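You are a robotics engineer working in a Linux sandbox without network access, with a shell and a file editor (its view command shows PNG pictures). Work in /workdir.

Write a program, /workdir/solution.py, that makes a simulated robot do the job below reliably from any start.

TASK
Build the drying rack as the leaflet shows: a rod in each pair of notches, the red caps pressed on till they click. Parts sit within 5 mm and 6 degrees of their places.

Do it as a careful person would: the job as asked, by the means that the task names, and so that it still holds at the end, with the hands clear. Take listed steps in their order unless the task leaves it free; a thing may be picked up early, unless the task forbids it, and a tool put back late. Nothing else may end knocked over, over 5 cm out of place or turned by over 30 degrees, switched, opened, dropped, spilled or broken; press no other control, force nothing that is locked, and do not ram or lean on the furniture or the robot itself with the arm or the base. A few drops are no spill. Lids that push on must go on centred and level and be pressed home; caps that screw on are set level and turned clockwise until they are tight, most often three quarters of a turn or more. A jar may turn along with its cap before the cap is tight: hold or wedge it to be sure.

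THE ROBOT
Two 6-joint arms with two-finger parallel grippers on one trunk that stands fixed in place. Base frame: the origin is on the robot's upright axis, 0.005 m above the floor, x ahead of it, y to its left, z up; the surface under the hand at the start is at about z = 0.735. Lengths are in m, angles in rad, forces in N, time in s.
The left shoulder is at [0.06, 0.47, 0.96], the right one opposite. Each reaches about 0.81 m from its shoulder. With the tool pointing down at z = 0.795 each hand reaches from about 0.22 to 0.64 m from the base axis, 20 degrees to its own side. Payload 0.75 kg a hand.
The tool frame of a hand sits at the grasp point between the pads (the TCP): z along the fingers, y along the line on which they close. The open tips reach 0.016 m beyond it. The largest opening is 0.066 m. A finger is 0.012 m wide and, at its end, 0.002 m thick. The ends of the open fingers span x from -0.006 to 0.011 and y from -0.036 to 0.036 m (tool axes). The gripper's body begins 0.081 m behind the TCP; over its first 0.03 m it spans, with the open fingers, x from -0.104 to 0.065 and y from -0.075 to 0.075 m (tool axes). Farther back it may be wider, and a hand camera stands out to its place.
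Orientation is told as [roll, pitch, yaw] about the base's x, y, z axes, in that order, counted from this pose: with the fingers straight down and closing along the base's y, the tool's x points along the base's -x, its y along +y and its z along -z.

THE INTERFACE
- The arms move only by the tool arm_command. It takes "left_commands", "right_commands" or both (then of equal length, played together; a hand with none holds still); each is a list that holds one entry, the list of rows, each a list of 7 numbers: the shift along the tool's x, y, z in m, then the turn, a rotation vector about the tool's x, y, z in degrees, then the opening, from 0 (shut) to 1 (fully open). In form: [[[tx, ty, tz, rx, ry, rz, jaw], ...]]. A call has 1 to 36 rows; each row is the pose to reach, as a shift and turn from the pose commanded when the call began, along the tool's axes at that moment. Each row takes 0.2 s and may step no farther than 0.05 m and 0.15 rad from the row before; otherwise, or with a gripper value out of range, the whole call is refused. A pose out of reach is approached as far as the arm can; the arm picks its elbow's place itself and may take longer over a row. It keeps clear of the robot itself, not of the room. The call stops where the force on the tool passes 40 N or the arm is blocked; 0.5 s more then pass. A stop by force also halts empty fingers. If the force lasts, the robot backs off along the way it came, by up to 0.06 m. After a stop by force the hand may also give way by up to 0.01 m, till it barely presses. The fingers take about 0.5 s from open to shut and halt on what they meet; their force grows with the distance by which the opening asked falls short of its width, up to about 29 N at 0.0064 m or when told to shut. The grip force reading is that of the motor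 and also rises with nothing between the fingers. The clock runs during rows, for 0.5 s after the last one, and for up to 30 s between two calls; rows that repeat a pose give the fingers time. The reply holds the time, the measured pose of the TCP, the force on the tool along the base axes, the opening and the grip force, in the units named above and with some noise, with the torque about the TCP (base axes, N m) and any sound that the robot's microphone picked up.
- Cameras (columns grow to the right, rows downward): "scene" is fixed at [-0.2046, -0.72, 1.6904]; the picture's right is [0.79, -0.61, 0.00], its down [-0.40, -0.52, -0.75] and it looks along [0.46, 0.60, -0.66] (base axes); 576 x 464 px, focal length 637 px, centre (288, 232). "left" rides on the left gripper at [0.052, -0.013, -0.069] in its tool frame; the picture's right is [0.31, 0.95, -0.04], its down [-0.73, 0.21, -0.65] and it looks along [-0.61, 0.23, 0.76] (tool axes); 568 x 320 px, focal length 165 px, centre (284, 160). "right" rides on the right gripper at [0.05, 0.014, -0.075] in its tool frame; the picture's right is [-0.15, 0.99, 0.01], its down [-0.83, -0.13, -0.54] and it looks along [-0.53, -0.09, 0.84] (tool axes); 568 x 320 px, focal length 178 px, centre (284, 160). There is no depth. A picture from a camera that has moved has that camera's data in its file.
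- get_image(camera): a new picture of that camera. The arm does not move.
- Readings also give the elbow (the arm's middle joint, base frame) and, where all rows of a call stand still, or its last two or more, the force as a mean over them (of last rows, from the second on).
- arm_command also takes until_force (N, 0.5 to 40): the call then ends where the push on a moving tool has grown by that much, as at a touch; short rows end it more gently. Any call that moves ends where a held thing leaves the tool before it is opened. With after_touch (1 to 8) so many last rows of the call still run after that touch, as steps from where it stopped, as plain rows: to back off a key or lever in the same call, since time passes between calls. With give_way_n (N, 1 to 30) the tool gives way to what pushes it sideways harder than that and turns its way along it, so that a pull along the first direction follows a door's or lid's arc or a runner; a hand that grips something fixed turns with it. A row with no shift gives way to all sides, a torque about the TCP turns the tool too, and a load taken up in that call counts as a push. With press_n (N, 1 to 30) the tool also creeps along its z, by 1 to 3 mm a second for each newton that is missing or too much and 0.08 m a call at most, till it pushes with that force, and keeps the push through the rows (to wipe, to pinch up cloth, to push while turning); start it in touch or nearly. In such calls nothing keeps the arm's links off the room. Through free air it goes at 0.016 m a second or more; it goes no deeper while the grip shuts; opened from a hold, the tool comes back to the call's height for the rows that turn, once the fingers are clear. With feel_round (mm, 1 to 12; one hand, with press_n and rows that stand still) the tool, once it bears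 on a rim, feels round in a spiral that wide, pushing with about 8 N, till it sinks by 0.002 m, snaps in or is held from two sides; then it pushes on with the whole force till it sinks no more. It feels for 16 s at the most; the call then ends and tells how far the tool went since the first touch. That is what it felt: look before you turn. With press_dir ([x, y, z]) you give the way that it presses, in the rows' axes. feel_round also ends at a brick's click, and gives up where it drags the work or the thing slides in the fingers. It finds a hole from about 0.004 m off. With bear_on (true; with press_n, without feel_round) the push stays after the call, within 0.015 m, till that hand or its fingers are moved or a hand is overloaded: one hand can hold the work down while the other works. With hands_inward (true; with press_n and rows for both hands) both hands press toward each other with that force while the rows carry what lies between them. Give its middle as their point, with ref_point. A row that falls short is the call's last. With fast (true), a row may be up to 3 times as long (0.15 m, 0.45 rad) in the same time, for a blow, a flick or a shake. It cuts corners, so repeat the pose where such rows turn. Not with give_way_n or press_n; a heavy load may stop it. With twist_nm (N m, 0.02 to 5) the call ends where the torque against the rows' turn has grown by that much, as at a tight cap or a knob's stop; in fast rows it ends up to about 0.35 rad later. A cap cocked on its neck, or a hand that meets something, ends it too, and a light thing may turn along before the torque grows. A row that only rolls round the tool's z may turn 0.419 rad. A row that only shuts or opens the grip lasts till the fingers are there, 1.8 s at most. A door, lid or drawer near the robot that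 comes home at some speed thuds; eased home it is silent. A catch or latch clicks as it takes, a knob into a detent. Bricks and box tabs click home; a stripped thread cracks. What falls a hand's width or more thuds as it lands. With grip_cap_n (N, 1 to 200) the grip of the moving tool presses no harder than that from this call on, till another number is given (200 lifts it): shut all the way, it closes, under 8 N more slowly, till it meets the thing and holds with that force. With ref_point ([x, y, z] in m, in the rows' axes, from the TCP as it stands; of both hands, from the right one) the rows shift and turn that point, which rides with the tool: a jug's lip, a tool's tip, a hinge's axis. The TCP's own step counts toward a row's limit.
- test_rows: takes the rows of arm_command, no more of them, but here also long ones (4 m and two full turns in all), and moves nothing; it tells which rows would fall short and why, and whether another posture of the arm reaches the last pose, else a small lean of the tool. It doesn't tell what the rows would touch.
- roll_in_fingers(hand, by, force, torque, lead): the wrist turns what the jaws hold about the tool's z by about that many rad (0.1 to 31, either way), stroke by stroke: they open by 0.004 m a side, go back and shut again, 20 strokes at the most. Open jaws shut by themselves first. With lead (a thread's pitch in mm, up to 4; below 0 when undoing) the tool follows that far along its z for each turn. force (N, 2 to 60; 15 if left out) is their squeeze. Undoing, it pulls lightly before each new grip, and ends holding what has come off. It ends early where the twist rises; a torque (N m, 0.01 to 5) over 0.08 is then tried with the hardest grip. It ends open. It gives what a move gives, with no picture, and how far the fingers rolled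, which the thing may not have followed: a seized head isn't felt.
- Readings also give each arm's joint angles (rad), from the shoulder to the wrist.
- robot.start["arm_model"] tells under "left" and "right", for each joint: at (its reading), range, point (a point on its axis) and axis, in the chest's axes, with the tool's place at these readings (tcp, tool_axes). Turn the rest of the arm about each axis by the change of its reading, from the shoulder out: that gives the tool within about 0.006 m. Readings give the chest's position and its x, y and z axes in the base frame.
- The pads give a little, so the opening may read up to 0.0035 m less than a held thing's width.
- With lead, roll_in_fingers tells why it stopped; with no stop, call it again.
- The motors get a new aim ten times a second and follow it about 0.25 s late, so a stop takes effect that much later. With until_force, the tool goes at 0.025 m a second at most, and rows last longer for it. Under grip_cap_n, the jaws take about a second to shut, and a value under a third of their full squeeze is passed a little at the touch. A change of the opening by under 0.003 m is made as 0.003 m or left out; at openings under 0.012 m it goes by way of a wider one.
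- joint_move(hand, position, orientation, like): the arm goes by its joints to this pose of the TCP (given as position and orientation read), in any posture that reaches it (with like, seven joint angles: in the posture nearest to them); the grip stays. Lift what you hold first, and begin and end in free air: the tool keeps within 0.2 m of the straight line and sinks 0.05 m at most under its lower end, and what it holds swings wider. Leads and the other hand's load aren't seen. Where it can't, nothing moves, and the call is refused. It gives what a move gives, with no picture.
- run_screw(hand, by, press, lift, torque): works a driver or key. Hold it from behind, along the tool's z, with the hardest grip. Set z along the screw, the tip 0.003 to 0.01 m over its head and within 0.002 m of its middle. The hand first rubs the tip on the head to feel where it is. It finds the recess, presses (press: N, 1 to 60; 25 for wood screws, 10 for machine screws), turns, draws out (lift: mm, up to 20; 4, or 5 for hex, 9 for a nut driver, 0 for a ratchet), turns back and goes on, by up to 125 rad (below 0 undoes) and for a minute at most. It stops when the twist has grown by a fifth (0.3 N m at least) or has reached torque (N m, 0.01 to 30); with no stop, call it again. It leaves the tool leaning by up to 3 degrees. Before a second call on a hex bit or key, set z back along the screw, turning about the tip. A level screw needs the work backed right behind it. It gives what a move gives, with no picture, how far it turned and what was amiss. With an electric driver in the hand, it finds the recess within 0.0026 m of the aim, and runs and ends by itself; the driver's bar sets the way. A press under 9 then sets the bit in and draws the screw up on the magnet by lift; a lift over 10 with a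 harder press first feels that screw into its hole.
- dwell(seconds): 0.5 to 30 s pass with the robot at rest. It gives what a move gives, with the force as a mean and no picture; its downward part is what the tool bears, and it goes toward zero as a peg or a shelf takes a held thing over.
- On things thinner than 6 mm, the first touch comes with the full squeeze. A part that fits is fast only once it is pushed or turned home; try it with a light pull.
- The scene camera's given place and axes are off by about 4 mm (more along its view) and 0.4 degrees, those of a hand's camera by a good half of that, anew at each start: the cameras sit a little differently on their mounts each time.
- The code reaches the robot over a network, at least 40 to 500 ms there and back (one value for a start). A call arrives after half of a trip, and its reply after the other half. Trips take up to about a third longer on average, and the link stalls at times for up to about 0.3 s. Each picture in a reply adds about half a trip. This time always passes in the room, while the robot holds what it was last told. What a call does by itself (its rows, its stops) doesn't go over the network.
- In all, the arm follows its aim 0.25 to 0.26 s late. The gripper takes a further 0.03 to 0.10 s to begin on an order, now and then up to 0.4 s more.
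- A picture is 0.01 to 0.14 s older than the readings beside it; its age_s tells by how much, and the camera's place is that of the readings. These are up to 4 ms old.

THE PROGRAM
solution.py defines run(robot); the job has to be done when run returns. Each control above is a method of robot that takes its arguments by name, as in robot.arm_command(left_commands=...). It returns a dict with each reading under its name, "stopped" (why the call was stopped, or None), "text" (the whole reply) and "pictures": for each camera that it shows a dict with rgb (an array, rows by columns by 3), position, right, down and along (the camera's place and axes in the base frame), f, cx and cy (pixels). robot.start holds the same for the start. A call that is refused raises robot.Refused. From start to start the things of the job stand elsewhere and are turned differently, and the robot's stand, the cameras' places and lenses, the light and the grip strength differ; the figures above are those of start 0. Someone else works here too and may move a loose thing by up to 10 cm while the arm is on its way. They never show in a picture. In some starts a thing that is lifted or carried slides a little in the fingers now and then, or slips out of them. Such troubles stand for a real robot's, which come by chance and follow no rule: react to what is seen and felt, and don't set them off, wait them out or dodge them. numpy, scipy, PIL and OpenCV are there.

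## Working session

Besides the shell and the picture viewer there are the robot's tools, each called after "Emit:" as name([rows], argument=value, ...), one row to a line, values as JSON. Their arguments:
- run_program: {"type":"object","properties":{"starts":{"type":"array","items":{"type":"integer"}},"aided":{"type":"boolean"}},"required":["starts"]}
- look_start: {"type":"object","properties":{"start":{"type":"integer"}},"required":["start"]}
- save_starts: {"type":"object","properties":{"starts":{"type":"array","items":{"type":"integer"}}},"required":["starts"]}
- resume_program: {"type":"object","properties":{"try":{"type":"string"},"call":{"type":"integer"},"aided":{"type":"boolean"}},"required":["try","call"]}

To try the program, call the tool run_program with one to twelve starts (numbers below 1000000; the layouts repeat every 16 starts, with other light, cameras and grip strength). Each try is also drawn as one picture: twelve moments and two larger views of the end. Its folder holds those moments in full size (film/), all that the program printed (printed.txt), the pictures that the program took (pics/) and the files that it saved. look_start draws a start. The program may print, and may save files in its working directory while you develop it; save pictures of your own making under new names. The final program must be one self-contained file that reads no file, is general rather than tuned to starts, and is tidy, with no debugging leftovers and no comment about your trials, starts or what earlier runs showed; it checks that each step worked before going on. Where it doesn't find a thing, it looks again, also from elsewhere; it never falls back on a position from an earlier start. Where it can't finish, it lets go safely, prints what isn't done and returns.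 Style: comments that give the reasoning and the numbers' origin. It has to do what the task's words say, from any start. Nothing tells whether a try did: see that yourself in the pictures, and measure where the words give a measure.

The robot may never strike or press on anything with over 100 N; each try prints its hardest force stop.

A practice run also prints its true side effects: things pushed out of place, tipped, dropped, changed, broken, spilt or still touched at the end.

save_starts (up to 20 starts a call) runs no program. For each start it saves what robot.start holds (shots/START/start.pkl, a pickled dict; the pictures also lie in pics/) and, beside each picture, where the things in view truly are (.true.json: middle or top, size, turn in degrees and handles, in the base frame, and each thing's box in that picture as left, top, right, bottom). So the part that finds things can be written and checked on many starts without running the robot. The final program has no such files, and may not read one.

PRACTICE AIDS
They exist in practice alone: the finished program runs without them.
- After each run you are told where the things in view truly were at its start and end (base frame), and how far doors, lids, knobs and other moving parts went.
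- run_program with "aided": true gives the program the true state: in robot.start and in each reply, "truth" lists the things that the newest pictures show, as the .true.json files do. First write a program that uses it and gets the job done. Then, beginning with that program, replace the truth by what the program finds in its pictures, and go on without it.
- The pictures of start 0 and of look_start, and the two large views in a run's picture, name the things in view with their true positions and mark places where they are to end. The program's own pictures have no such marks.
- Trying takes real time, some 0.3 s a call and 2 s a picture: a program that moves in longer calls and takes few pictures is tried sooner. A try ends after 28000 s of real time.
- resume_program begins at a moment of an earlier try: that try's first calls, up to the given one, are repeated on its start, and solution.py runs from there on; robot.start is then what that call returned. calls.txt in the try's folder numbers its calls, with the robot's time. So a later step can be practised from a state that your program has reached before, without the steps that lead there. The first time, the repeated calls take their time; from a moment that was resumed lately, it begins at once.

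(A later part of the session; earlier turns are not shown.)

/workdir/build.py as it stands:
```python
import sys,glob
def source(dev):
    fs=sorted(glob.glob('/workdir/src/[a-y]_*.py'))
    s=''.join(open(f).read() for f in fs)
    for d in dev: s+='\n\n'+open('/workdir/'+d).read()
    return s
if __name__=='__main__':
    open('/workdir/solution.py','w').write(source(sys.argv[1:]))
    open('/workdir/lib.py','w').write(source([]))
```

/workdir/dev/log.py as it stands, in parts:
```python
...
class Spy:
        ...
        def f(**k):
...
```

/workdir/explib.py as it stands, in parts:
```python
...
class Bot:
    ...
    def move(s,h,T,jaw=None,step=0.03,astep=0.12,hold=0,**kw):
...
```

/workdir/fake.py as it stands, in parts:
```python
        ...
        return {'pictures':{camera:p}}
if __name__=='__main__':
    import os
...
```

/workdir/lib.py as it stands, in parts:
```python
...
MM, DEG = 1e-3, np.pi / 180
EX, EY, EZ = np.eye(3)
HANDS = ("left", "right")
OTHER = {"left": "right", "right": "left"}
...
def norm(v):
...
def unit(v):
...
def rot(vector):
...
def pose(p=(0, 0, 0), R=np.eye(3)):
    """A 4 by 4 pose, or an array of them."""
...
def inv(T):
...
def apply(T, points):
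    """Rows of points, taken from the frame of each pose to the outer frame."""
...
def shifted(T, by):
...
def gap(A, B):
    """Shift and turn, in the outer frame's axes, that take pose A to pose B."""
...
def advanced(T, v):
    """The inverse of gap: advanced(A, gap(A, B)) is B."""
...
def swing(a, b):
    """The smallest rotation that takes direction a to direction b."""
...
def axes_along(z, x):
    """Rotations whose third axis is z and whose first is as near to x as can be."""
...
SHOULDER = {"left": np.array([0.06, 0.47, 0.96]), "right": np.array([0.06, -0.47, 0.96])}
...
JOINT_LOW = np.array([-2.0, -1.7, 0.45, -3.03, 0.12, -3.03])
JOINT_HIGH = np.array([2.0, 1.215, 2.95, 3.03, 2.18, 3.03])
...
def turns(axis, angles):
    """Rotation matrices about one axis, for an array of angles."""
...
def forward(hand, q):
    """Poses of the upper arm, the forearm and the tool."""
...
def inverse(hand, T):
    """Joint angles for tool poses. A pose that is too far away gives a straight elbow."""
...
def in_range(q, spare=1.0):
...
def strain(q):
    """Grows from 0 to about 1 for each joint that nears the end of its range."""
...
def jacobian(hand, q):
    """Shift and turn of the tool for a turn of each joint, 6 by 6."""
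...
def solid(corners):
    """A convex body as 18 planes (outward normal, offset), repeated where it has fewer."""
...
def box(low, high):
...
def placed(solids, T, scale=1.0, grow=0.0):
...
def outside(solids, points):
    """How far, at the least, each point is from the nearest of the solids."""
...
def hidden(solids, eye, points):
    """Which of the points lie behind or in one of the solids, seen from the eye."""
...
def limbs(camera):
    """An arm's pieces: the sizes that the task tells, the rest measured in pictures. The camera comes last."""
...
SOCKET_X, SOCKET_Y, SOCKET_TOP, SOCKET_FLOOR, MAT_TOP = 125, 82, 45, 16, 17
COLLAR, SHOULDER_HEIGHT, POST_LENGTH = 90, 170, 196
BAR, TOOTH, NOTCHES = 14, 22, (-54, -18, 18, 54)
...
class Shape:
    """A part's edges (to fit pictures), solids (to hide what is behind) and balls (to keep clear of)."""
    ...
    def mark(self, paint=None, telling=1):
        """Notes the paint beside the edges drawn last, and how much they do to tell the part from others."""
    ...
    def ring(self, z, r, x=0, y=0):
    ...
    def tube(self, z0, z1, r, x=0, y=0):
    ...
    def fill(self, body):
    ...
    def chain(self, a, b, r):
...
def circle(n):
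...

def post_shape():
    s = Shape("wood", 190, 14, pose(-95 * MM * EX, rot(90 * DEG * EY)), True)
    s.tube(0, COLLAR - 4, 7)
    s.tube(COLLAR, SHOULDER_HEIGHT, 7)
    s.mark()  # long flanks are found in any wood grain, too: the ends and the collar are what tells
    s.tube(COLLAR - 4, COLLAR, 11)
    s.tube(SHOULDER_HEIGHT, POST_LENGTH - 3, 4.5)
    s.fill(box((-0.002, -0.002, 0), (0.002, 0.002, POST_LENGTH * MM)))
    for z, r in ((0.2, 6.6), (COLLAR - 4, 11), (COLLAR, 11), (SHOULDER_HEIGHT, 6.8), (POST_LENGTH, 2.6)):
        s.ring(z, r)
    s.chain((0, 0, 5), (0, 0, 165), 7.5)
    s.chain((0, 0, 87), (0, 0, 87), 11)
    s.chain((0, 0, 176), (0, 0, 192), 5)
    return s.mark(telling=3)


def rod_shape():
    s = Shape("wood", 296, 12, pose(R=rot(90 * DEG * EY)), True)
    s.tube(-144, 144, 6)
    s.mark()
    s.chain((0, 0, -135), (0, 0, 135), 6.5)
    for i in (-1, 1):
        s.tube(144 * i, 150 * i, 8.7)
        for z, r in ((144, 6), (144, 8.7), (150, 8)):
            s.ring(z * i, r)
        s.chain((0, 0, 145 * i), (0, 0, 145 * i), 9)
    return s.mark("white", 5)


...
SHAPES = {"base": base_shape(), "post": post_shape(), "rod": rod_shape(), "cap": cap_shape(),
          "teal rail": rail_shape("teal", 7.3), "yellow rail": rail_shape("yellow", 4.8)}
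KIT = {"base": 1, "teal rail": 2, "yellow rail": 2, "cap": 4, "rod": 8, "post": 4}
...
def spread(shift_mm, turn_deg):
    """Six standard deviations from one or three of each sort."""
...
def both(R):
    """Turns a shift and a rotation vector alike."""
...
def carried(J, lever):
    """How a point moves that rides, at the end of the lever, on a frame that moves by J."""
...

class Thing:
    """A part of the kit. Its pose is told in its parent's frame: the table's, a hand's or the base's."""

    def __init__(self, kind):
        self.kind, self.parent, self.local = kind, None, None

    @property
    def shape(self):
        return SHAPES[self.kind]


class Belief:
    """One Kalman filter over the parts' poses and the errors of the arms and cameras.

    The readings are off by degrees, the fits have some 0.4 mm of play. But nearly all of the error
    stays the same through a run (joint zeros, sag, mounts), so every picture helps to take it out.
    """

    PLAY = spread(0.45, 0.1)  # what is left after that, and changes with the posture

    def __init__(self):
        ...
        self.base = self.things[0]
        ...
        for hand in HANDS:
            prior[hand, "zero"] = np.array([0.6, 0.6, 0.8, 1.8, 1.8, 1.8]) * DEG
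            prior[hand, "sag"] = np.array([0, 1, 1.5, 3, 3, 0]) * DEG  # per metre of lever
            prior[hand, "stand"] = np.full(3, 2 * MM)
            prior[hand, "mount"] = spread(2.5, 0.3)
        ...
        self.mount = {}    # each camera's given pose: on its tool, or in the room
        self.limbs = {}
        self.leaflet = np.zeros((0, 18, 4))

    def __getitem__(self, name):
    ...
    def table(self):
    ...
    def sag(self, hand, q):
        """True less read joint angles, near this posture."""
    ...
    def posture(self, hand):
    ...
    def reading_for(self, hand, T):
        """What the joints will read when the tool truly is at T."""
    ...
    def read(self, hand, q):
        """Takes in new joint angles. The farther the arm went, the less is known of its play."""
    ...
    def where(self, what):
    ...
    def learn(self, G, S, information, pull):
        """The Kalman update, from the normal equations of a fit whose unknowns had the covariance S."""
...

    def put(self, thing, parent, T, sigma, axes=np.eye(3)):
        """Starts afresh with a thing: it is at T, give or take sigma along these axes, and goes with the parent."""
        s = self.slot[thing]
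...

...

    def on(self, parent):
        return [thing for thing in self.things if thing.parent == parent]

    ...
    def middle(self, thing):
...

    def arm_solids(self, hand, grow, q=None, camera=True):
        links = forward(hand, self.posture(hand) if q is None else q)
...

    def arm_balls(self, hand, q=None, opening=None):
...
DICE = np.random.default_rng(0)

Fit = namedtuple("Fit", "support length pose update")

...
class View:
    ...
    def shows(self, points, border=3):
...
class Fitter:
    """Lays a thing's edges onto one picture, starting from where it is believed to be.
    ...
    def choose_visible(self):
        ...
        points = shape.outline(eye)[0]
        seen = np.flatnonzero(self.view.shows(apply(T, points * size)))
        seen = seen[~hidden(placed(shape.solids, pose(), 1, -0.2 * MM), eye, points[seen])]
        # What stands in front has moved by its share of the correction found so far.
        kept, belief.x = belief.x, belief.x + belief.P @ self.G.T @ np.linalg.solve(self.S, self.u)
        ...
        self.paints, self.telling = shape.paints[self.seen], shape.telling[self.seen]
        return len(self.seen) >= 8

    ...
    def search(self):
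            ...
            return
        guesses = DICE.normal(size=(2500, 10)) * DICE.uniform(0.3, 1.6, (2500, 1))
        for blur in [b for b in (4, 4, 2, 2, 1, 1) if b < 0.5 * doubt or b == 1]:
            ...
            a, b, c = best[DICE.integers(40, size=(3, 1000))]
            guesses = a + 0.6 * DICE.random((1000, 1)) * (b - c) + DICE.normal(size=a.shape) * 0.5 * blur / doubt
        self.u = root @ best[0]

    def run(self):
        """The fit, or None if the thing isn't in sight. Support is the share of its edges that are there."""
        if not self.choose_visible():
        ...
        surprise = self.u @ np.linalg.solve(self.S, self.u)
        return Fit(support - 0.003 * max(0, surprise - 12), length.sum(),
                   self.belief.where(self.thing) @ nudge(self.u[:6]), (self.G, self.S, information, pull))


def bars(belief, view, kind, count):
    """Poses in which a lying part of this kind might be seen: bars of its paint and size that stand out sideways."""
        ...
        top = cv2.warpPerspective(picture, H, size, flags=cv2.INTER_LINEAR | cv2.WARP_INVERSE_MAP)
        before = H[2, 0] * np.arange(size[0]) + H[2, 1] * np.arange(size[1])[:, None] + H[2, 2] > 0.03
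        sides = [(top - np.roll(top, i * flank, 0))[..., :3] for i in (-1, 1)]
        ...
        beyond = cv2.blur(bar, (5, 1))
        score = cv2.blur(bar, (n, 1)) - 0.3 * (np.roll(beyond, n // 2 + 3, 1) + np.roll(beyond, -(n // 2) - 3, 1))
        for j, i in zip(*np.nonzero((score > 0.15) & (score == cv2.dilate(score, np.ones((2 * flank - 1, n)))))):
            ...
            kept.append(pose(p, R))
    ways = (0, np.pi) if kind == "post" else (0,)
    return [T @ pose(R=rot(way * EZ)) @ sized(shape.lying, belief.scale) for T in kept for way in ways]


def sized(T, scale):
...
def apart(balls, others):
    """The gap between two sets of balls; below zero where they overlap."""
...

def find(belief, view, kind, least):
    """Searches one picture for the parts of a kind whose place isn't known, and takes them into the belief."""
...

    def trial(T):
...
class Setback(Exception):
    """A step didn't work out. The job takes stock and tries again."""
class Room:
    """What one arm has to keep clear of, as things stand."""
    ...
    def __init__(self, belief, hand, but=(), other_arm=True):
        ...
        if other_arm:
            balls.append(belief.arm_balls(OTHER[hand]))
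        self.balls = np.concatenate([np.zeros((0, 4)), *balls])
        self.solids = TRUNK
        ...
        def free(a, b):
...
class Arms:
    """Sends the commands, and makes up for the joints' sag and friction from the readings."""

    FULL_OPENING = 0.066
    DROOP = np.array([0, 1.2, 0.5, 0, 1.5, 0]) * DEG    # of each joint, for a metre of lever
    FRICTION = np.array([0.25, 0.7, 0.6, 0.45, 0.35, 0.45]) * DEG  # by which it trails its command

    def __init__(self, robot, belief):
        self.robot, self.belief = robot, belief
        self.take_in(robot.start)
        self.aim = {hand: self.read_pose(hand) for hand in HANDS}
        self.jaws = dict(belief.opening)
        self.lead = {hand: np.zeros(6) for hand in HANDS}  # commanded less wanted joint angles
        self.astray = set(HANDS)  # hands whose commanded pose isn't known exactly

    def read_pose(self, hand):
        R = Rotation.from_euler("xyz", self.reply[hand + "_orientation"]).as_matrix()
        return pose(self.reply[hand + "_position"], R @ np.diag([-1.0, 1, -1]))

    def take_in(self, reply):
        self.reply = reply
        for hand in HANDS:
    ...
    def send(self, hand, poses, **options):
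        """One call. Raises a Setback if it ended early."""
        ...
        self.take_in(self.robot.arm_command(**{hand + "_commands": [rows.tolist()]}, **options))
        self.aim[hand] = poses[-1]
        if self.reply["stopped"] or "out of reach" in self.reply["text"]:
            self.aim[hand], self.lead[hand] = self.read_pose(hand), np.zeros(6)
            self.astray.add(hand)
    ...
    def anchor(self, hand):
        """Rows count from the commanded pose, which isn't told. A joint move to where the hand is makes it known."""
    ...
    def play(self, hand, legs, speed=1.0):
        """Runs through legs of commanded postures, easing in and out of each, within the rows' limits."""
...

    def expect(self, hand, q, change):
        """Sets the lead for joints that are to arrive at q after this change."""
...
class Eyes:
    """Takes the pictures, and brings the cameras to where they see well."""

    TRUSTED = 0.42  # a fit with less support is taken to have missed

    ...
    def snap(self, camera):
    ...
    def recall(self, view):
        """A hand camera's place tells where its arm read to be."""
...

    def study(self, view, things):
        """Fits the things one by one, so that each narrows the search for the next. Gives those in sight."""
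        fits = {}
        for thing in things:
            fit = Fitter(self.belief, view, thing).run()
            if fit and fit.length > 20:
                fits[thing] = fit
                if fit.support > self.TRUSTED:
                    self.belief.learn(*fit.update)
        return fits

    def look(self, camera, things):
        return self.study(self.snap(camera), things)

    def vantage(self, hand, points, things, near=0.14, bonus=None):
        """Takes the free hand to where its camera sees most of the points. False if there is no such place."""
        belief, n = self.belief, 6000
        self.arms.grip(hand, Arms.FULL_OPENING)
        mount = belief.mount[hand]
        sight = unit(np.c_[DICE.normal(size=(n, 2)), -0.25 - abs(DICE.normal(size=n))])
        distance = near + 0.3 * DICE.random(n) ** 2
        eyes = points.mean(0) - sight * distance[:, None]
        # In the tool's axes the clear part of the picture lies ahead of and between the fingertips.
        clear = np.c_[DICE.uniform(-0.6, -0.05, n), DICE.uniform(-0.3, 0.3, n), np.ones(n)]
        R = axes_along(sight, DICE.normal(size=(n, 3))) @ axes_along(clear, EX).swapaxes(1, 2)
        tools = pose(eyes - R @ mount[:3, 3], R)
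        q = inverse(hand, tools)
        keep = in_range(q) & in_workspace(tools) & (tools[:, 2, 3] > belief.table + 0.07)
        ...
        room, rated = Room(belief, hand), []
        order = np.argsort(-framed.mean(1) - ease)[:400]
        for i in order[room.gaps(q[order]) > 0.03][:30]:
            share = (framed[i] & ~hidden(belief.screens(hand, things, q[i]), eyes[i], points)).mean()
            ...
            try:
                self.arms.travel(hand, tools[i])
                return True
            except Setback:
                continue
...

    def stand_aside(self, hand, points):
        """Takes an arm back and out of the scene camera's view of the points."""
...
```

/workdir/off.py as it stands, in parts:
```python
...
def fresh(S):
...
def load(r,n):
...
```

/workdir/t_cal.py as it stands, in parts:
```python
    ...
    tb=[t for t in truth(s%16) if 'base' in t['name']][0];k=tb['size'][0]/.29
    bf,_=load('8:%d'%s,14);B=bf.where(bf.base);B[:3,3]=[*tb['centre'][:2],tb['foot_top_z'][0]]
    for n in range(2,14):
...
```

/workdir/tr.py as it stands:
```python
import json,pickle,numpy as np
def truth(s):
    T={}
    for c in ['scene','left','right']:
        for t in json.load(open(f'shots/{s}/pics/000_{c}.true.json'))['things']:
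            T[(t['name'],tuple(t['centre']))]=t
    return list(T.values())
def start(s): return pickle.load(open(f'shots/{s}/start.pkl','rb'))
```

```bash
cd /workdir && cp -r src src_old && cat > ed.py <<'E'
"""from ed import *: sub(file, old, new) / cut(file, start, end, new)"""
import glob
def path(f): return f if '.' in f else glob.glob('/workdir/src/%s_*.py'%f)[0]
def sub(f,a,b):
    s=open(path(f)).read();assert s.count(a)==1,(f,s.count(a),a);open(path(f),'w').write(s.replace(a,b))
def cut(f,a,e,b):
    s=open(path(f)).read();assert s.count(a)==1,(f,s.count(a),a);i=s.index(a);j=s.index(e,i+1) if e else len(s)
    open(path(f),'w').write(s[:i]+b+s[j:])
E
cat > tmp/e.py <<'E'
import sys; sys.path.insert(0,'.')
from ed import *
cut('d','class Thing:','class Belief:','''class Thing:
    """A part of the kit. Its pose is told in its parent's frame: the table's, a hand's or the base's."""

    def __init__(self, kind):
        self.kind, self.parent, self.local = kind, None, None

    @property
    def shape(self):
        return SHAPES[self.kind]

    @property
    def is_known(self):
        return self.parent.is_known if isinstance(self.parent, Thing) else self.parent is not None


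''')
sub('d','spread(0.45, 0.1)','spread(0.6, 0.18)')
sub('d','[0.6, 0.6, 0.8, 1.8, 1.8, 1.8]','[1.3, 1.3, 1.5, 2, 2, 2]')
sub('d','np.full(3, 2 * MM)','np.full(3, 3.5 * MM)')
sub('d','''        self.limbs = {}
''','''        self.limbs = {}
        self.bound_for = {hand: [] for hand in HANDS}  # postures that the other arm has to leave room for
''')
cut('d','    def put(self','    def on(self','''    def put(self, thing, parent, T, sigma, frame=None):
        """Starts afresh with a thing: it is at T, give or take sigma, and goes with the parent."""
        s = self.slot[thing]
        self.P[s] = self.P[:, s] = 0
        thing.parent, thing.local = parent, inv(self.where(parent)) @ T
        self.doubt(thing, sigma, frame)

    def doubt(self, thing, sigma, frame=None):
        """The thing may have moved by sigma along and about a frame's axes; without one, about its own middle."""
        T, frame = self.where(thing), pose(self.middle(thing)) if frame is None else frame
        A = both(T[:3, :3].T) @ carried(both(frame[:3, :3]) * sigma, T[:3, 3] - frame[:3, 3])
        A[5] *= not thing.shape.is_round  # a spin that can't be seen is left alone
        self.P[self.slot[thing], self.slot[thing]] += A @ A.T

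    def unsettle(self, thing, times=1.0):
        """Allows for the small moves that go unnoticed: a slide between the pads, a nudge on the table."""
        if thing.parent in HANDS:
            self.doubt(thing, times * spread((3, 0.3, 2), (0.3, 3, 0.3)), self.where(thing.parent))
        elif thing is self.base:
            self.doubt(thing, times * spread((2, 2, 0), (0, 0, 0.5)))
        else:
            self.doubt(thing, times * spread((1.5, 1.5, 1), 0.8))

    def loosen(self, hand):
        """Under a changed load the slack in an arm's gears falls differently."""
        s = self.slot[hand, "play"]
        self.P[s, s] += np.diag(spread(1.5, 0.4) ** 2)

    def uncertainty(self, a, b, point):
        """Covariance of the offset between two things, where they meet."""
        Ja, Jb = (carried(J, point - T[:3, 3])[:3] for T, J in (self.frame(a), self.frame(b)))
        return (Ja - Jb) @ self.P @ (Ja - Jb).T

    def known(self):
        return [thing for thing in self.things if thing.is_known]

''')
sub('d','''    def arm_solids(''','''    def landmarks(self, thing, T=None):
        """Some points along the top of a thing, for a camera to aim at."""
        balls = self.balls(thing, T)
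        balls = balls[np.linspace(0, len(balls) - 1, 12).astype(int)]
        return balls[:, :3] + balls[:, 3:] * EZ

    def arm_solids(''')
sub('e','"support length pose update"','"support length share pose update"')
sub('e','''        seen = np.flatnonzero(self.view.shows(apply(T, points * size)))
        seen = seen[~hidden(placed(shape.solids, pose(), 1, -0.2 * MM), eye, points[seen])]
''','''        framed = self.view.shows(apply(T, points * size))
        if framed.sum() < 8:
            return False
        facing = ~hidden(placed(shape.solids, pose(), 1, -0.2 * MM), eye, points)
        seen = np.flatnonzero(framed & facing)
''')
sub('e','''        return len(self.seen) >= 8''','''        self.share = self.telling.sum() / max(1, shape.telling[facing].sum())
        return len(self.seen) >= 8''')
sub('e','''DICE.uniform(0.3, 1.6, (2500, 1))''','''np.linspace(0, 2.6, 2500)[:, None] ** 0.5''')
sub('e','''0.5 * blur / doubt
''','''0.5 * blur / doubt
            guesses[:40] = best
''')
sub('e','length.sum(),\n','length.sum(), self.share,\n')
sub('e','''Support is the share of its edges that are there."""''','''Of its edges, share are in sight and support there."""''')
cut('e','def find(',None,'''def trial(belief, view, thing, T):
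    """Fits a missing thing as if it lay about at T. None where that place is taken or out of sight."""
    def taken(T):
        core = belief.balls(thing, T) * (1, 1, 1, 0.2)
        return any(apart(core, belief.balls(other)) < 0 for other in belief.known())

    if taken(T):
        return None
    frame = T @ inv(sized(thing.shape.lying, belief.scale))
    if thing is belief.base:
        belief.put(thing, "table", shifted(T, (belief.table - T[2, 3]) * EZ), spread((12, 12, 0), (0, 0, 5)), frame)
    else:
        belief.put(thing, "table", T, spread((4 + 45 * thing.shape.length, 4, 4), (1, 1, 2)), frame)
    fit = Fitter(belief, view, thing).run()
    thing.parent = None
    return fit if fit and fit.length > 25 and not taken(fit.pose) else None


def sightings(belief, view, thing):
    """Where a picture may show a missing thing, the likeliest place first."""
    fits = [trial(belief, view, thing, T) for T in bars(belief, view, thing.kind, 2 * KIT[thing.kind] + 8)]
    return sorted((fit for fit in fits if fit and fit.support > 0.35), key=lambda fit: -fit.support)


def find(belief, view, kind, support, share):
    """Takes the missing parts of a kind that a picture shows beyond doubt into the belief."""
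    missing = belief.missing(kind)
    for first in sightings(belief, view, missing[0]) if missing else []:
        fit = trial(belief, view, missing[0], first.pose) if missing else None
        if fit and fit.support > max(support, first.support - 0.06) and fit.share > share:
            missing.pop(0).parent = "table"
            belief.learn(*fit.update)
''')
sub('d','''    def on(self''','''    def missing(self, kind):
        return [thing for thing in self.on(None) if thing.kind == kind]

    def on(self''')
# motion
sub('f','''            balls.append(belief.arm_balls(OTHER[hand]))
''','''            balls += [belief.arm_balls(OTHER[hand], q) for q in (None, *belief.bound_for[OTHER[hand]])]
''')
cut('f','    FULL_OPENING = 0.066','    def read_pose','''    FULL_OPENING = 0.066
    # For each joint, from commanded against read angles: how far it droops for a metre of lever, how far it
    # trails its command, by how much it wobbles while the arm moves, and its N m for each rad that it gives.
    DROOP = np.array([0, 2.0, 1.3, 3.0, 1.4, 0]) * DEG
    FRICTION = np.array([0.08, 0.8, 0.35, 0.18, 0.15, 0.1]) * DEG
    WOBBLE = np.array([0.06, 0.1, 0.15, 0.17, 0.17, 0.17]) * DEG
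    STIFFNESS = np.array([60, 265, 227, 90, 50, 15])

    def __init__(self, robot, belief):
        self.robot, self.belief = robot, belief
        self.take_in(robot.start)
        self.aim = {hand: self.read_pose(hand) for hand in HANDS}
        self.jaws = dict(belief.opening)
        self.trim = {hand: np.zeros((2, 6)) for hand in HANDS}  # learnt on the spot: more droop, more friction
        self.astray = set(HANDS)  # hands whose commanded pose isn't known exactly
        self.heard = ""

''')
sub('f','''        self.aim[hand] = poses[-1]
''','''        self.aim[hand] = poses[-1]
        self.heard += self.reply["text"]
''')
sub('f','self.aim[hand], self.lead[hand] = self.read_pose(hand), np.zeros(6)','self.aim[hand] = self.read_pose(hand)')
cut('f','    def expect(',None,'''    def way(self, change):
        """Which way each joint has to be urged. One that is within its wobble of the goal is left to stick."""
        return np.sign(change) * np.minimum(1, (change / self.WOBBLE) ** 2)

    def command(self, hand, q, way, push=0.0):
        """The angles to ask for, so that the joints come to q and the tool bears straight down with push N."""
        droop, friction = self.trim[hand]
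        lead = (self.DROOP - push / self.STIFFNESS) * jacobian(hand, q)[2] + droop + (self.FRICTION + friction) * way
        return (q + lead).clip(JOINT_LOW, JOINT_HIGH)

    def travel(self, hand, T):
        """Goes through free air to a tool pose, to within a few mm."""
        belief = self.belief
        goal = belief.reading_for(hand, T)
        route = Room(belief, hand).route(belief.posture(hand), goal + belief.sag(hand, goal))
        if hand in self.astray:
            self.anchor(hand)
        self.trim[hand] *= 0.4
        commands = [inverse(hand, self.aim[hand])]
        commands += [self.command(hand, b - belief.sag(hand, b), self.way(b - a)) for a, b in zip(route, route[1:])]
        self.play(hand, [np.linspace(a, b, 60) for a, b in zip(commands, commands[1:])], 0.8 if belief.on(hand) else 1)

    def step(self, hand, T, push=None):
        """A short, straight move. In free air, that is with no push given, it learns from how it lands."""
        belief, here = self.belief, self.belief.where(hand)
        whole = gap(here, T)
        n = int(max(norm(whole[:3]) / 0.015, norm(whole[3:]) / 0.06)) + 1
        q = np.array([belief.reading[hand]] + [belief.reading_for(hand, advanced(here, whole * (i + 1) / n))
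                                               for i in range(n)])
        ways = self.way(np.diff(q, axis=0) * n)
        # A longer move first takes up the friction, or the joints would set off one after the other.
        rows = [(q[0], 0.8 * ways[0])] * (n > 1) + list(zip(q[1:], ways))
        poses = [self.aim[hand]]
        for angles, way in rows:
            stride = gap(poses[-1], forward(hand, self.command(hand, angles, way, push or 0))[2])
            parts = int(max(norm(stride[:3]) / 0.03, norm(stride[3:]) / 0.1)) + 1
            poses += [advanced(poses[-1], stride * (i + 1) / parts) for i in range(parts)]
        self.send(hand, np.array(poses[1:37]))
        if push is None:
            miss = (q[-1] - belief.reading[hand]).clip(-DEG, DEG)
            lesson = 0.85 * miss - 0.5 * miss.clip(-2 * self.WOBBLE, 2 * self.WOBBLE)
            self.trim[hand] = (self.trim[hand] + [0.75 * lesson, 0.25 * lesson * ways[-1]]).clip(-1.5 * DEG, 1.5 * DEG)

    def off(self, hand, T, points=((0, 0, 0),)):
        """How far some points of the tool's frame are from where the pose T has them. Height counts by half."""
        return norm((apply(T, points) - apply(self.belief.where(hand), points)) * (1, 1, 0.5)).max()

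    def settle(self, hand, T, within, points=((0, 0, 0),), tries=6):
        for _ in range(tries):
            if self.off(hand, T, points) > within:
                self.step(hand, T)

    def ease(self, hand):
        """Asks for no more than the pose that the arm has, so that it doesn't spring when it comes free."""
        self.trim[hand] *= 0.5
        self.step(hand, self.belief.where(hand), 0)

    def grip(self, hand, opening):
        if opening != self.jaws[hand]:
            self.jaws[hand] = opening
            self.send(hand, self.aim[hand][None])
''')
E
python tmp/e.py && export OMP_NUM_THREADS=1 && cat > t_find2.py <<'E'
from off import *
def err(b,t,s):
    tr=[x for x in truth(s%16) if t.kind.split()[-1] in x['name']]
    return min([norm(b.middle(t)[:2]-x['centre'][:2]) for x in tr]+[9])*1e3
for s in (32,33,34,37,42,40):
  for n in map(int,sys.argv[1:]):
    b,v=load('8:%d'%s,n);o=''
    t=time.time();find(b,v,'post',.3,0);F=[x for x in b.known() if x.kind=='post']
    print(s,n,'%.1fs '%(time.time()-t)+' '.join('%.2f/%.2f(%d,%+d)'%(f.support,f.share,err(b,x,s),np.sign(f.pose[1,2])) for f,x in [(Fitter(b,v,x).run(),x) for x in F] if f))
E
python t_find2.py 15 16
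```

```text
32 15 1.8s 0.84/0.42(3,-1) 0.78/0.96(3,-1) 0.74/0.97(3,-1) 0.70/0.76(3,-1)
32 16 2.0s 0.79/0.98(4,-1) 0.78/0.59(5,-1) 0.69/1.00(4,-1) 0.49/1.00(9,+1)
33 15 2.0s 0.72/0.89(6,+1) 0.62/0.91(5,-1) 0.62/0.93(17,+1) 0.54/0.65(38,+1)
33 16 1.8s 0.75/0.98(4,-1) 0.74/1.00(4,-1) 0.69/0.83(3,-1) 0.72/0.97(5,+1)
34 15 1.8s 0.75/0.94(4,-1) 0.74/0.64(23,+1) 0.73/0.66(22,+1) 0.71/0.86(21,+1)
34 16 1.8s 0.82/0.47(3,-1) 0.77/0.74(4,-1) 0.76/0.98(3,-1) 0.76/0.85(4,-1)
37 15 1.8s 0.77/0.62(3,-1) 0.72/1.00(2,-1) 0.72/1.00(2,-1) 0.69/0.58(6,-1)
37 16 1.8s 0.81/1.00(2,-1) 0.66/1.00(2,-1) 0.64/1.00(2,-1) 0.45/0.63(276,+1)
42 15 2.0s 0.82/0.98(6,-1) 0.80/1.00(6,-1) 0.76/0.90(6,-1) 0.40/0.90(112,+1)
42 16 1.8s 0.81/0.95(5,-1) 0.76/0.92(6,-1) 0.77/0.65(16,+1) 0.56/0.55(398,+1)
40 15 1.9s 0.78/0.97(9,-1) 0.74/1.00(8,-1) 0.73/0.92(5,-1) 0.68/1.00(9,-1)
40 16 1.8s 0.76/0.99(6,-1) 0.66/1.00(6,-1) 0.64/1.00(7,-1) 0.54/0.89(15,-1)
```

```bash
cd /workdir && cat > tmp/e.py <<'E'
import sys; sys.path.insert(0,'.')
from ed import *
cut('c','def post_shape','def rod_shape','''def post_shape():
    s = Shape("wood", 190, 14, pose(-95 * MM * EX, rot(90 * DEG * EY)), True)
    s.tube(0, COLLAR - 4, 7)
    s.tube(COLLAR, SHOULDER_HEIGHT, 7)
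    s.mark()  # long flanks are found in any wood grain, too: the ends and the collar are what tells
    s.tube(COLLAR - 4, COLLAR, 11)
    for z, r in ((0.2, 6.6), (COLLAR - 4, 11), (COLLAR, 11), (SHOULDER_HEIGHT, 6.8), (POST_LENGTH, 2.6)):
        s.ring(z, r)
    s.mark(telling=3)
    s.tube(SHOULDER_HEIGHT, POST_LENGTH - 3, 4.5)
    s.fill(box((-0.002, -0.002, 0), (0.002, 0.002, POST_LENGTH * MM)))
    s.chain((0, 0, 5), (0, 0, 165), 7.5)
    s.chain((0, 0, 87), (0, 0, 87), 11)
    s.chain((0, 0, 176), (0, 0, 192), 5)
    return s.mark(telling=8)  # only the pin shows which way round it lies


''')
sub('e','''bars(belief, view, thing.kind, 2 * KIT[thing.kind] + 8)''','''bars(belief, view, thing.kind, 2 * KIT[thing.kind] + 10)''')
sub('e','''        before = H[2, 0]''','''        top = cv2.blur(top, (n // 12 * 2 + 1, 1))
        before = H[2, 0]''')
sub('e','''- 0.3 * (np.roll''','''- 0.4 * (np.roll''')
E
python tmp/e.py && export OMP_NUM_THREADS=1 && python t_find2.py 14 15 16
```

```text
32 14 1.7s 0.74/1.00(2,-1) 0.72/1.00(2,-1) 0.45/1.00(16,+1) 0.53/0.62(740,-1)
32 15 1.8s 0.81/0.97(3,-1) 0.75/0.98(3,-1) 0.71/0.80(3,-1) 0.84/0.57(4,-1)
32 16 2.1s 0.83/0.99(4,-1) 0.72/1.00(4,-1) 0.66/1.00(4,-1) 0.48/0.30(198,+1)
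33 14 1.8s 0.68/1.00(1,-1) 0.67/1.00(3,-1) 0.59/1.00(59,+1) 0.65/1.00(3,+1)
33 15 1.9s 0.74/0.91(6,+1) 0.65/0.93(5,-1) 0.77/1.00(5,-1) 0.54/0.54(39,+1)
33 16 1.9s 0.81/0.99(4,-1) 0.80/1.00(4,-1) 0.68/0.69(3,-1) 0.71/0.97(5,+1)
34 14 1.9s 0.68/1.00(3,-1) 0.70/1.00(3,-1) 0.58/0.51(531,-1) 0.57/0.53(739,-1)
34 15 1.9s 0.80/0.95(4,-1) 0.79/0.57(5,-1) 0.74/0.55(22,+1) 0.72/0.68(4,-1)
34 16 1.9s 0.81/0.88(4,-1) 0.82/0.99(3,-1) 0.75/0.62(4,-1) 0.45/0.80(421,-1)
37 14 1.8s 0.62/1.00(1,-1) 0.62/1.00(1,-1) 0.57/1.00(4,-1) 0.57/1.00(637,+1)
37 15 1.9s 0.77/0.51(3,-1) 0.76/1.00(2,-1) 0.76/1.00(2,-1) 0.69/0.48(15,+1)
37 16 1.8s 0.84/1.00(2,-1) 0.66/1.00(2,-1) 0.62/1.00(2,-1) 0.54/0.84(274,-1)
42 14 2.0s 0.72/1.00(3,-1) 0.70/1.00(5,-1) 0.68/1.00(5,-1) 0.65/1.00(525,-1)
42 15 2.2s 0.83/0.98(6,-1) 0.80/0.88(9,-1) 0.81/1.00(5,-1) 0.49/0.91(116,+1)
42 16 1.7s 0.75/0.93(6,-1) 0.82/0.96(5,-1) 0.69/0.90(6,-1) 0.66/0.62(402,+1)
40 14 1.9s 0.66/1.00(12,-1) 0.65/1.00(11,-1) 0.56/1.00(20,+1) 0.58/0.73(332,+1)
40 15 2.1s 0.81/0.98(9,-1) 0.78/1.00(8,-1) 0.78/0.99(9,-1) 0.72/1.00(6,-1)
40 16 1.8s 0.81/0.99(6,-1) 0.71/1.00(6,-1) 0.66/1.00(7,-1) 0.54/1.00(253,-1)
```

```bash
cd /workdir && cat > tmp/e.py <<'E'
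import sys; sys.path.insert(0,'.')
from ed import *
sub('e','''    ways = (0, np.pi) if kind == "post" else (0,)
    return [T @ pose(R=rot(way * EZ)) @ sized(shape.lying, belief.scale) for T in kept for way in ways]
''','''    if kind in ("post", "rod"):
        # These lie in rows, and the one next to the tray's rim hardly stands out.
        for other in (thing for thing in belief.on("table") if thing.kind == kind):
            R = axes_along(EZ, belief.where(other)[:3, 2])
            kept += [pose(belief.middle(other) + side * R[:, 1], R) for side in (-0.036, 0.036)]
    ways = (0, np.pi) if kind == "post" else (0,)
    return [T @ pose(R=rot(way * EZ)) @ sized(shape.lying, belief.scale) for T in kept for way in ways]
''')
sub('g','TRUSTED = 0.42','TRUSTED = 0.45')
cut('g','    def study(','    def vantage(','''    def study(self, view, things):
        """Fits the things one by one, so that each narrows the search for the next. Gives those in sight."""
        belief, fits = self.belief, {}
        for thing in things:
            fit = Fitter(belief, view, thing).run()
            if not fit or fit.length < 20:
                continue
            if fit.support < 0.6 and fit.share > 0.35:
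                P = belief.P.copy()
                belief.unsettle(thing, 3)
                moved = Fitter(belief, view, thing).run()
                if moved and moved.share > 0.35 and moved.support > max(0.58, fit.support + 0.15):
                    fit = moved
                else:
                    belief.P = P
            fits[thing] = fit
            if fit.support > self.TRUSTED:
                belief.learn(*fit.update)
        return fits

    def look(self, camera, things):
        """Those of the things that a new picture shows about where they were believed to be."""
        if not any(Fitter(self.belief, self.last[camera], thing).choose_visible() for thing in things):
            return set()
        return {thing for thing, fit in self.study(self.snap(camera), things).items() if fit.support > self.TRUSTED}

''')
sub('g','''        self.arms.grip(hand, Arms.FULL_OPENING)
        mount''','''        mount''')
sub('g','room.gaps(q[order]) > 0.03','room.gaps(q[order], Arms.FULL_OPENING) > 0.03')
sub('g','''                self.arms.travel(hand, tools[i])
''','''                self.arms.travel(hand, tools[i])
                self.arms.grip(hand, Arms.FULL_OPENING)
''')
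sub('g','''        order = np.argsort(-framed.mean(1) - ease)[:400]''','''        order = np.argsort(-framed.mean(1) - ease)[:500]''')
cut('g','    def stand_aside(',None,'''    def stand_aside(self, hand):
        """Takes an arm back, out of the other one's way and out of the scene camera's view of the table."""
        belief = self.belief
        table = np.mgrid[0.22:0.72:12j, -0.58:0.58:24j, 0.76:0.76:1j].reshape(3, -1).T
        q = np.array([(pan, lift, bend, 0, np.pi - lift - bend, belief.posture(hand)[5].clip(-2.5, 2.5))
                      for pan in np.linspace(-1.5, 1.5, 13)
                      for lift, bend in ((-0.9, 2.5), (-0.4, 2.05), (0, 1.7), (0.5, 1.1))])
        tools = shifted(forward(hand, q)[2], belief[hand, "stand"])
        cost = [hidden(np.concatenate(belief.arm_solids(hand, 3 * MM, posture)), belief.mount["scene"][:3, 3],
                       table).mean() for posture in q] + 0.006 * norm(q - belief.posture(hand))
        cost += (Room(belief, hand).gaps(q) < 0.035) | (abs(abs(tools[:, 1, 3]) - 0.58) > 0.24)
        if norm(q[cost.argmin()] - belief.posture(hand)) > 0.1:
            self.arms.travel(hand, tools[cost.argmin()])

    def overview(self):
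        for hand in sorted(HANDS, key=lambda hand: len(self.belief.on(hand))):
            self.stand_aside(hand)
        return self.snap("scene")

    def close_view(self, points, things=(), slant=0.0):
        """A picture of some points from about above, by the nearer free hand. None if neither gets there."""
        wish = unit(slant * np.r_[unit(DICE.normal(size=2)), 0] - EZ)
        for hand in sorted(HANDS, key=lambda hand: norm(points.mean(0) - SHOULDER[hand])):
            if not self.belief.on(hand):
                self.stand_aside(OTHER[hand])
                if self.vantage(hand, points, things, 0.15, lambda q, sight: 0.7 * sight @ wish):
                    return self.snap(hand)
        return None

    def seek(self, kind, thorough):
        """Finds missing parts. The scene camera only gives hints, since wood grain and tray rims mislead it."""
        belief = self.belief
        if not belief.missing(kind):
            return
        sample = belief.missing(kind)[0]
        spots = [belief.landmarks(sample, fit.pose) for fit in sightings(belief, self.last["scene"], sample)]
        if thorough:
            patch = np.c_[0.09 * circle(8), np.zeros(8)] + np.r_[DICE.uniform(-0.05, 0.05, 2), belief.table + 0.03]
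            spots[4:4] = [patch + (x, y, 0) for y in (0.1, -0.1, -0.3, -0.5, 0.3, 0.5) for x in (0.33, 0.55)]
        views = 18 if thorough else KIT[kind] + 1
        for points in spots:
            core = np.c_[points, np.full(len(points), 0.003)][5:7]
            if not views or not belief.missing(kind):
                break
            if len(points) > 8 and any(apart(core, belief.balls(other)) < 0 for other in belief.known()):
                continue
            views -= 1
            view = self.close_view(points, slant=0.3)
            if view:
                self.study(view, [thing for thing in belief.known() if norm(belief.middle(thing) - points[5]) < 0.25])
                for _ in range(3):
                    if not find(belief, view, kind, 0.6, 0.85 if kind == "post" else 0.5):
                        break

    def find_base(self):
        belief = self.belief
        belief.base.parent = None
        found = find(belief, self.overview(), "base", 0.5, 0.4)
        for y in (0, 0.25, -0.25):
            view = None if found else self.close_view(np.c_[0.15 * circle(8) + (0.48, y), np.full(8, 0.9)])
            found = found or (view and find(belief, view, "base", 0.5, 0.4))
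        if not found:
            raise Setback("the base isn't to be seen")
        if not len(belief.leaflet):
            # The leaflet stands behind the base and leans back; this slab is in front of wherever that may be.
            behind = pose(belief.where(belief.base)[:3, 3] + 0.16 * EX, rot(30 * DEG * EY))
            belief.leaflet = placed(box((0, -0.3, 0.06), (0.3, 0.3, 0.4))[None], behind)

    def calibrate(self):
        """Each camera looks at the base out of very different postures, which tells the arm's errors apart."""
        belief, base = self.belief, self.belief.base
        belief.x, belief.P = np.zeros(len(belief.x)), np.diag(belief.prior ** 2)
        self.find_base()
        views = [self.last["scene"]]
        points = apply(belief.where(base), base.shape.edges[::40, :3])
        for hand in HANDS:
            postures = [belief.posture(hand)]

            def novelty(q, _):
                return 0.4 * norm((q[:, None] - postures) * (1, 1, 1, 1, 1.5, 0.6)).min(1).clip(0, 1.5)

            for _ in range(6):
                if self.vantage(hand, points, [base], 0.2, novelty):
                    postures.append(belief.posture(hand))
                    views.append(self.snap(hand))
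                    self.study(views[-1], [base])
            self.stand_aside(hand)
        views.append(self.snap("scene"))
        first, last = (Fitter(belief, view, base).run() for view in (views[0], views[-1]))
        if first and last and abs(first.support - last.support) > 0.15:
            raise Setback("the base was moved meanwhile")
        # The first fits were reckoned about poses that were degrees off, so all are gone through once more.
        now, agreed = dict(belief.reading), []
        belief.P = np.diag(belief.prior ** 2)
        belief.unsettle(base, 4)
        for view in views:
            self.recall(view)
            agreed += [view.camera for fit in self.study(view, [base]).values() if fit.support > self.TRUSTED]
        for hand in HANDS:
            belief.read(hand, now[hand])
        if min(agreed.count(hand) for hand in HANDS) < 4:
            raise Setback("the pictures of the base don't agree")
''')
sub('e','''beyond doubt into the belief."""
    missing = belief.missing(kind)
''','''beyond doubt into the belief. Tells how many."""
    missing = belief.missing(kind)
    count = len(missing)
''')
sub('e','''            belief.learn(*fit.update)
''','''            belief.learn(*fit.update)
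    return count - len(missing)
''')
E
python tmp/e.py
cat > src/h_seats.py <<'E'


# ---------------------------------------------------------------- where the parts go

class Seat:
    """The place of one part, told by the points at which it rests on the parts before it.

    mates: pairs of a seat and a point (mm) of its part. ledges: the heights (mm) above the end position at
    which the part can catch on its way down. leeway: how far (mm) to the side it may be and still go in.
    force: the push (N) that takes it home.
    """

    def __init__(self, kind, mates=(), ledges=(0,), leeway=8, force=0, upright=np.eye(3)):
        self.kind, self.mates, self.force, self.upright = kind, mates, force, upright
        self.ledges, self.leeway = np.array(ledges) * MM, leeway * MM
        self.part, self.done, self.setbacks = None, False, 0

    @property
    def bearers(self):
        return [seat.part for seat, _ in self.mates]

    @property
    def hover(self):
        return self.ledges[0] + 0.03

    def points(self, belief, lift=0.0):
        """Where the part meets its bearers when it is so far above the end. Posts guide it along their own axes."""
        guided = min(lift, self.ledges[0])
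        return np.array([apply(belief.where(seat.part), [np.array(point) * MM * belief.scale + guided * EZ])[0]
                         for seat, point in self.mates]) + (lift - guided) * EZ

    def pose(self, belief, lift=0.0, like=None):
        """The part's pose there. Of the orientations that are as good, the one nearest to like."""
        points = self.points(belief, lift)
        span = points[-1] - points[0]
        if like is not None and len(points) == 2:
            span = span * np.sign(span @ like[:, 2 if self.kind == "rod" else 0] + 1e-9)
        R = self.upright if len(points) == 1 else axes_along(span, EZ) if self.kind == "rod" else axes_along(EZ, span)
        if like is not None and SHAPES[self.kind].is_round:
            R = swing(like[:, 2], R[:, 2]) @ like
        return pose(points.mean(0), R)

    def misfit(self, belief, part):
        """How high a part is at each bearer, how far to the side of its way at the most, and how much it is turned."""
        T = belief.where(part)
        lift = T[2, 3] - self.pose(belief)[2, 3]
        wanted, points = self.pose(belief, lift, T[:3, :3]), self.points(belief, lift)
        off = apply(T @ inv(wanted), points) - points
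        return lift + off[:, 2], norm(off[:, :2]).max(), norm(gap(wanted, T)[3:])

    def holds_home(self, belief, part):
        """The task allows 5 mm and 6 degrees; the rest is left for what the pictures get wrong."""
        heights, aside, turn = self.misfit(belief, part)
        return heights.max() < (1.6 if self.kind == "cap" else 2.8) * MM and heights.min() > -5 * MM \
            and aside < 3.6 * MM and turn < (8 if self.kind == "cap" else 3.5) * DEG


def rack(belief):
    """The seats, in the leaflet's steps. Within a step the far ones come first, so that nothing is reached over."""
    base = Seat("base")
    base.part = belief.base
    ends = [[Seat("post", [(base, (x, y, SOCKET_FLOOR))], [SOCKET_TOP - SOCKET_FLOOR], 2, 12)
             for y in (-SOCKET_Y, SOCKET_Y)] for x in (-SOCKET_X, SOCKET_X)]
    posts = ends[0] + ends[1]
    teal = [Seat("teal rail", [(post, (0, 0, COLLAR)) for post in pair],
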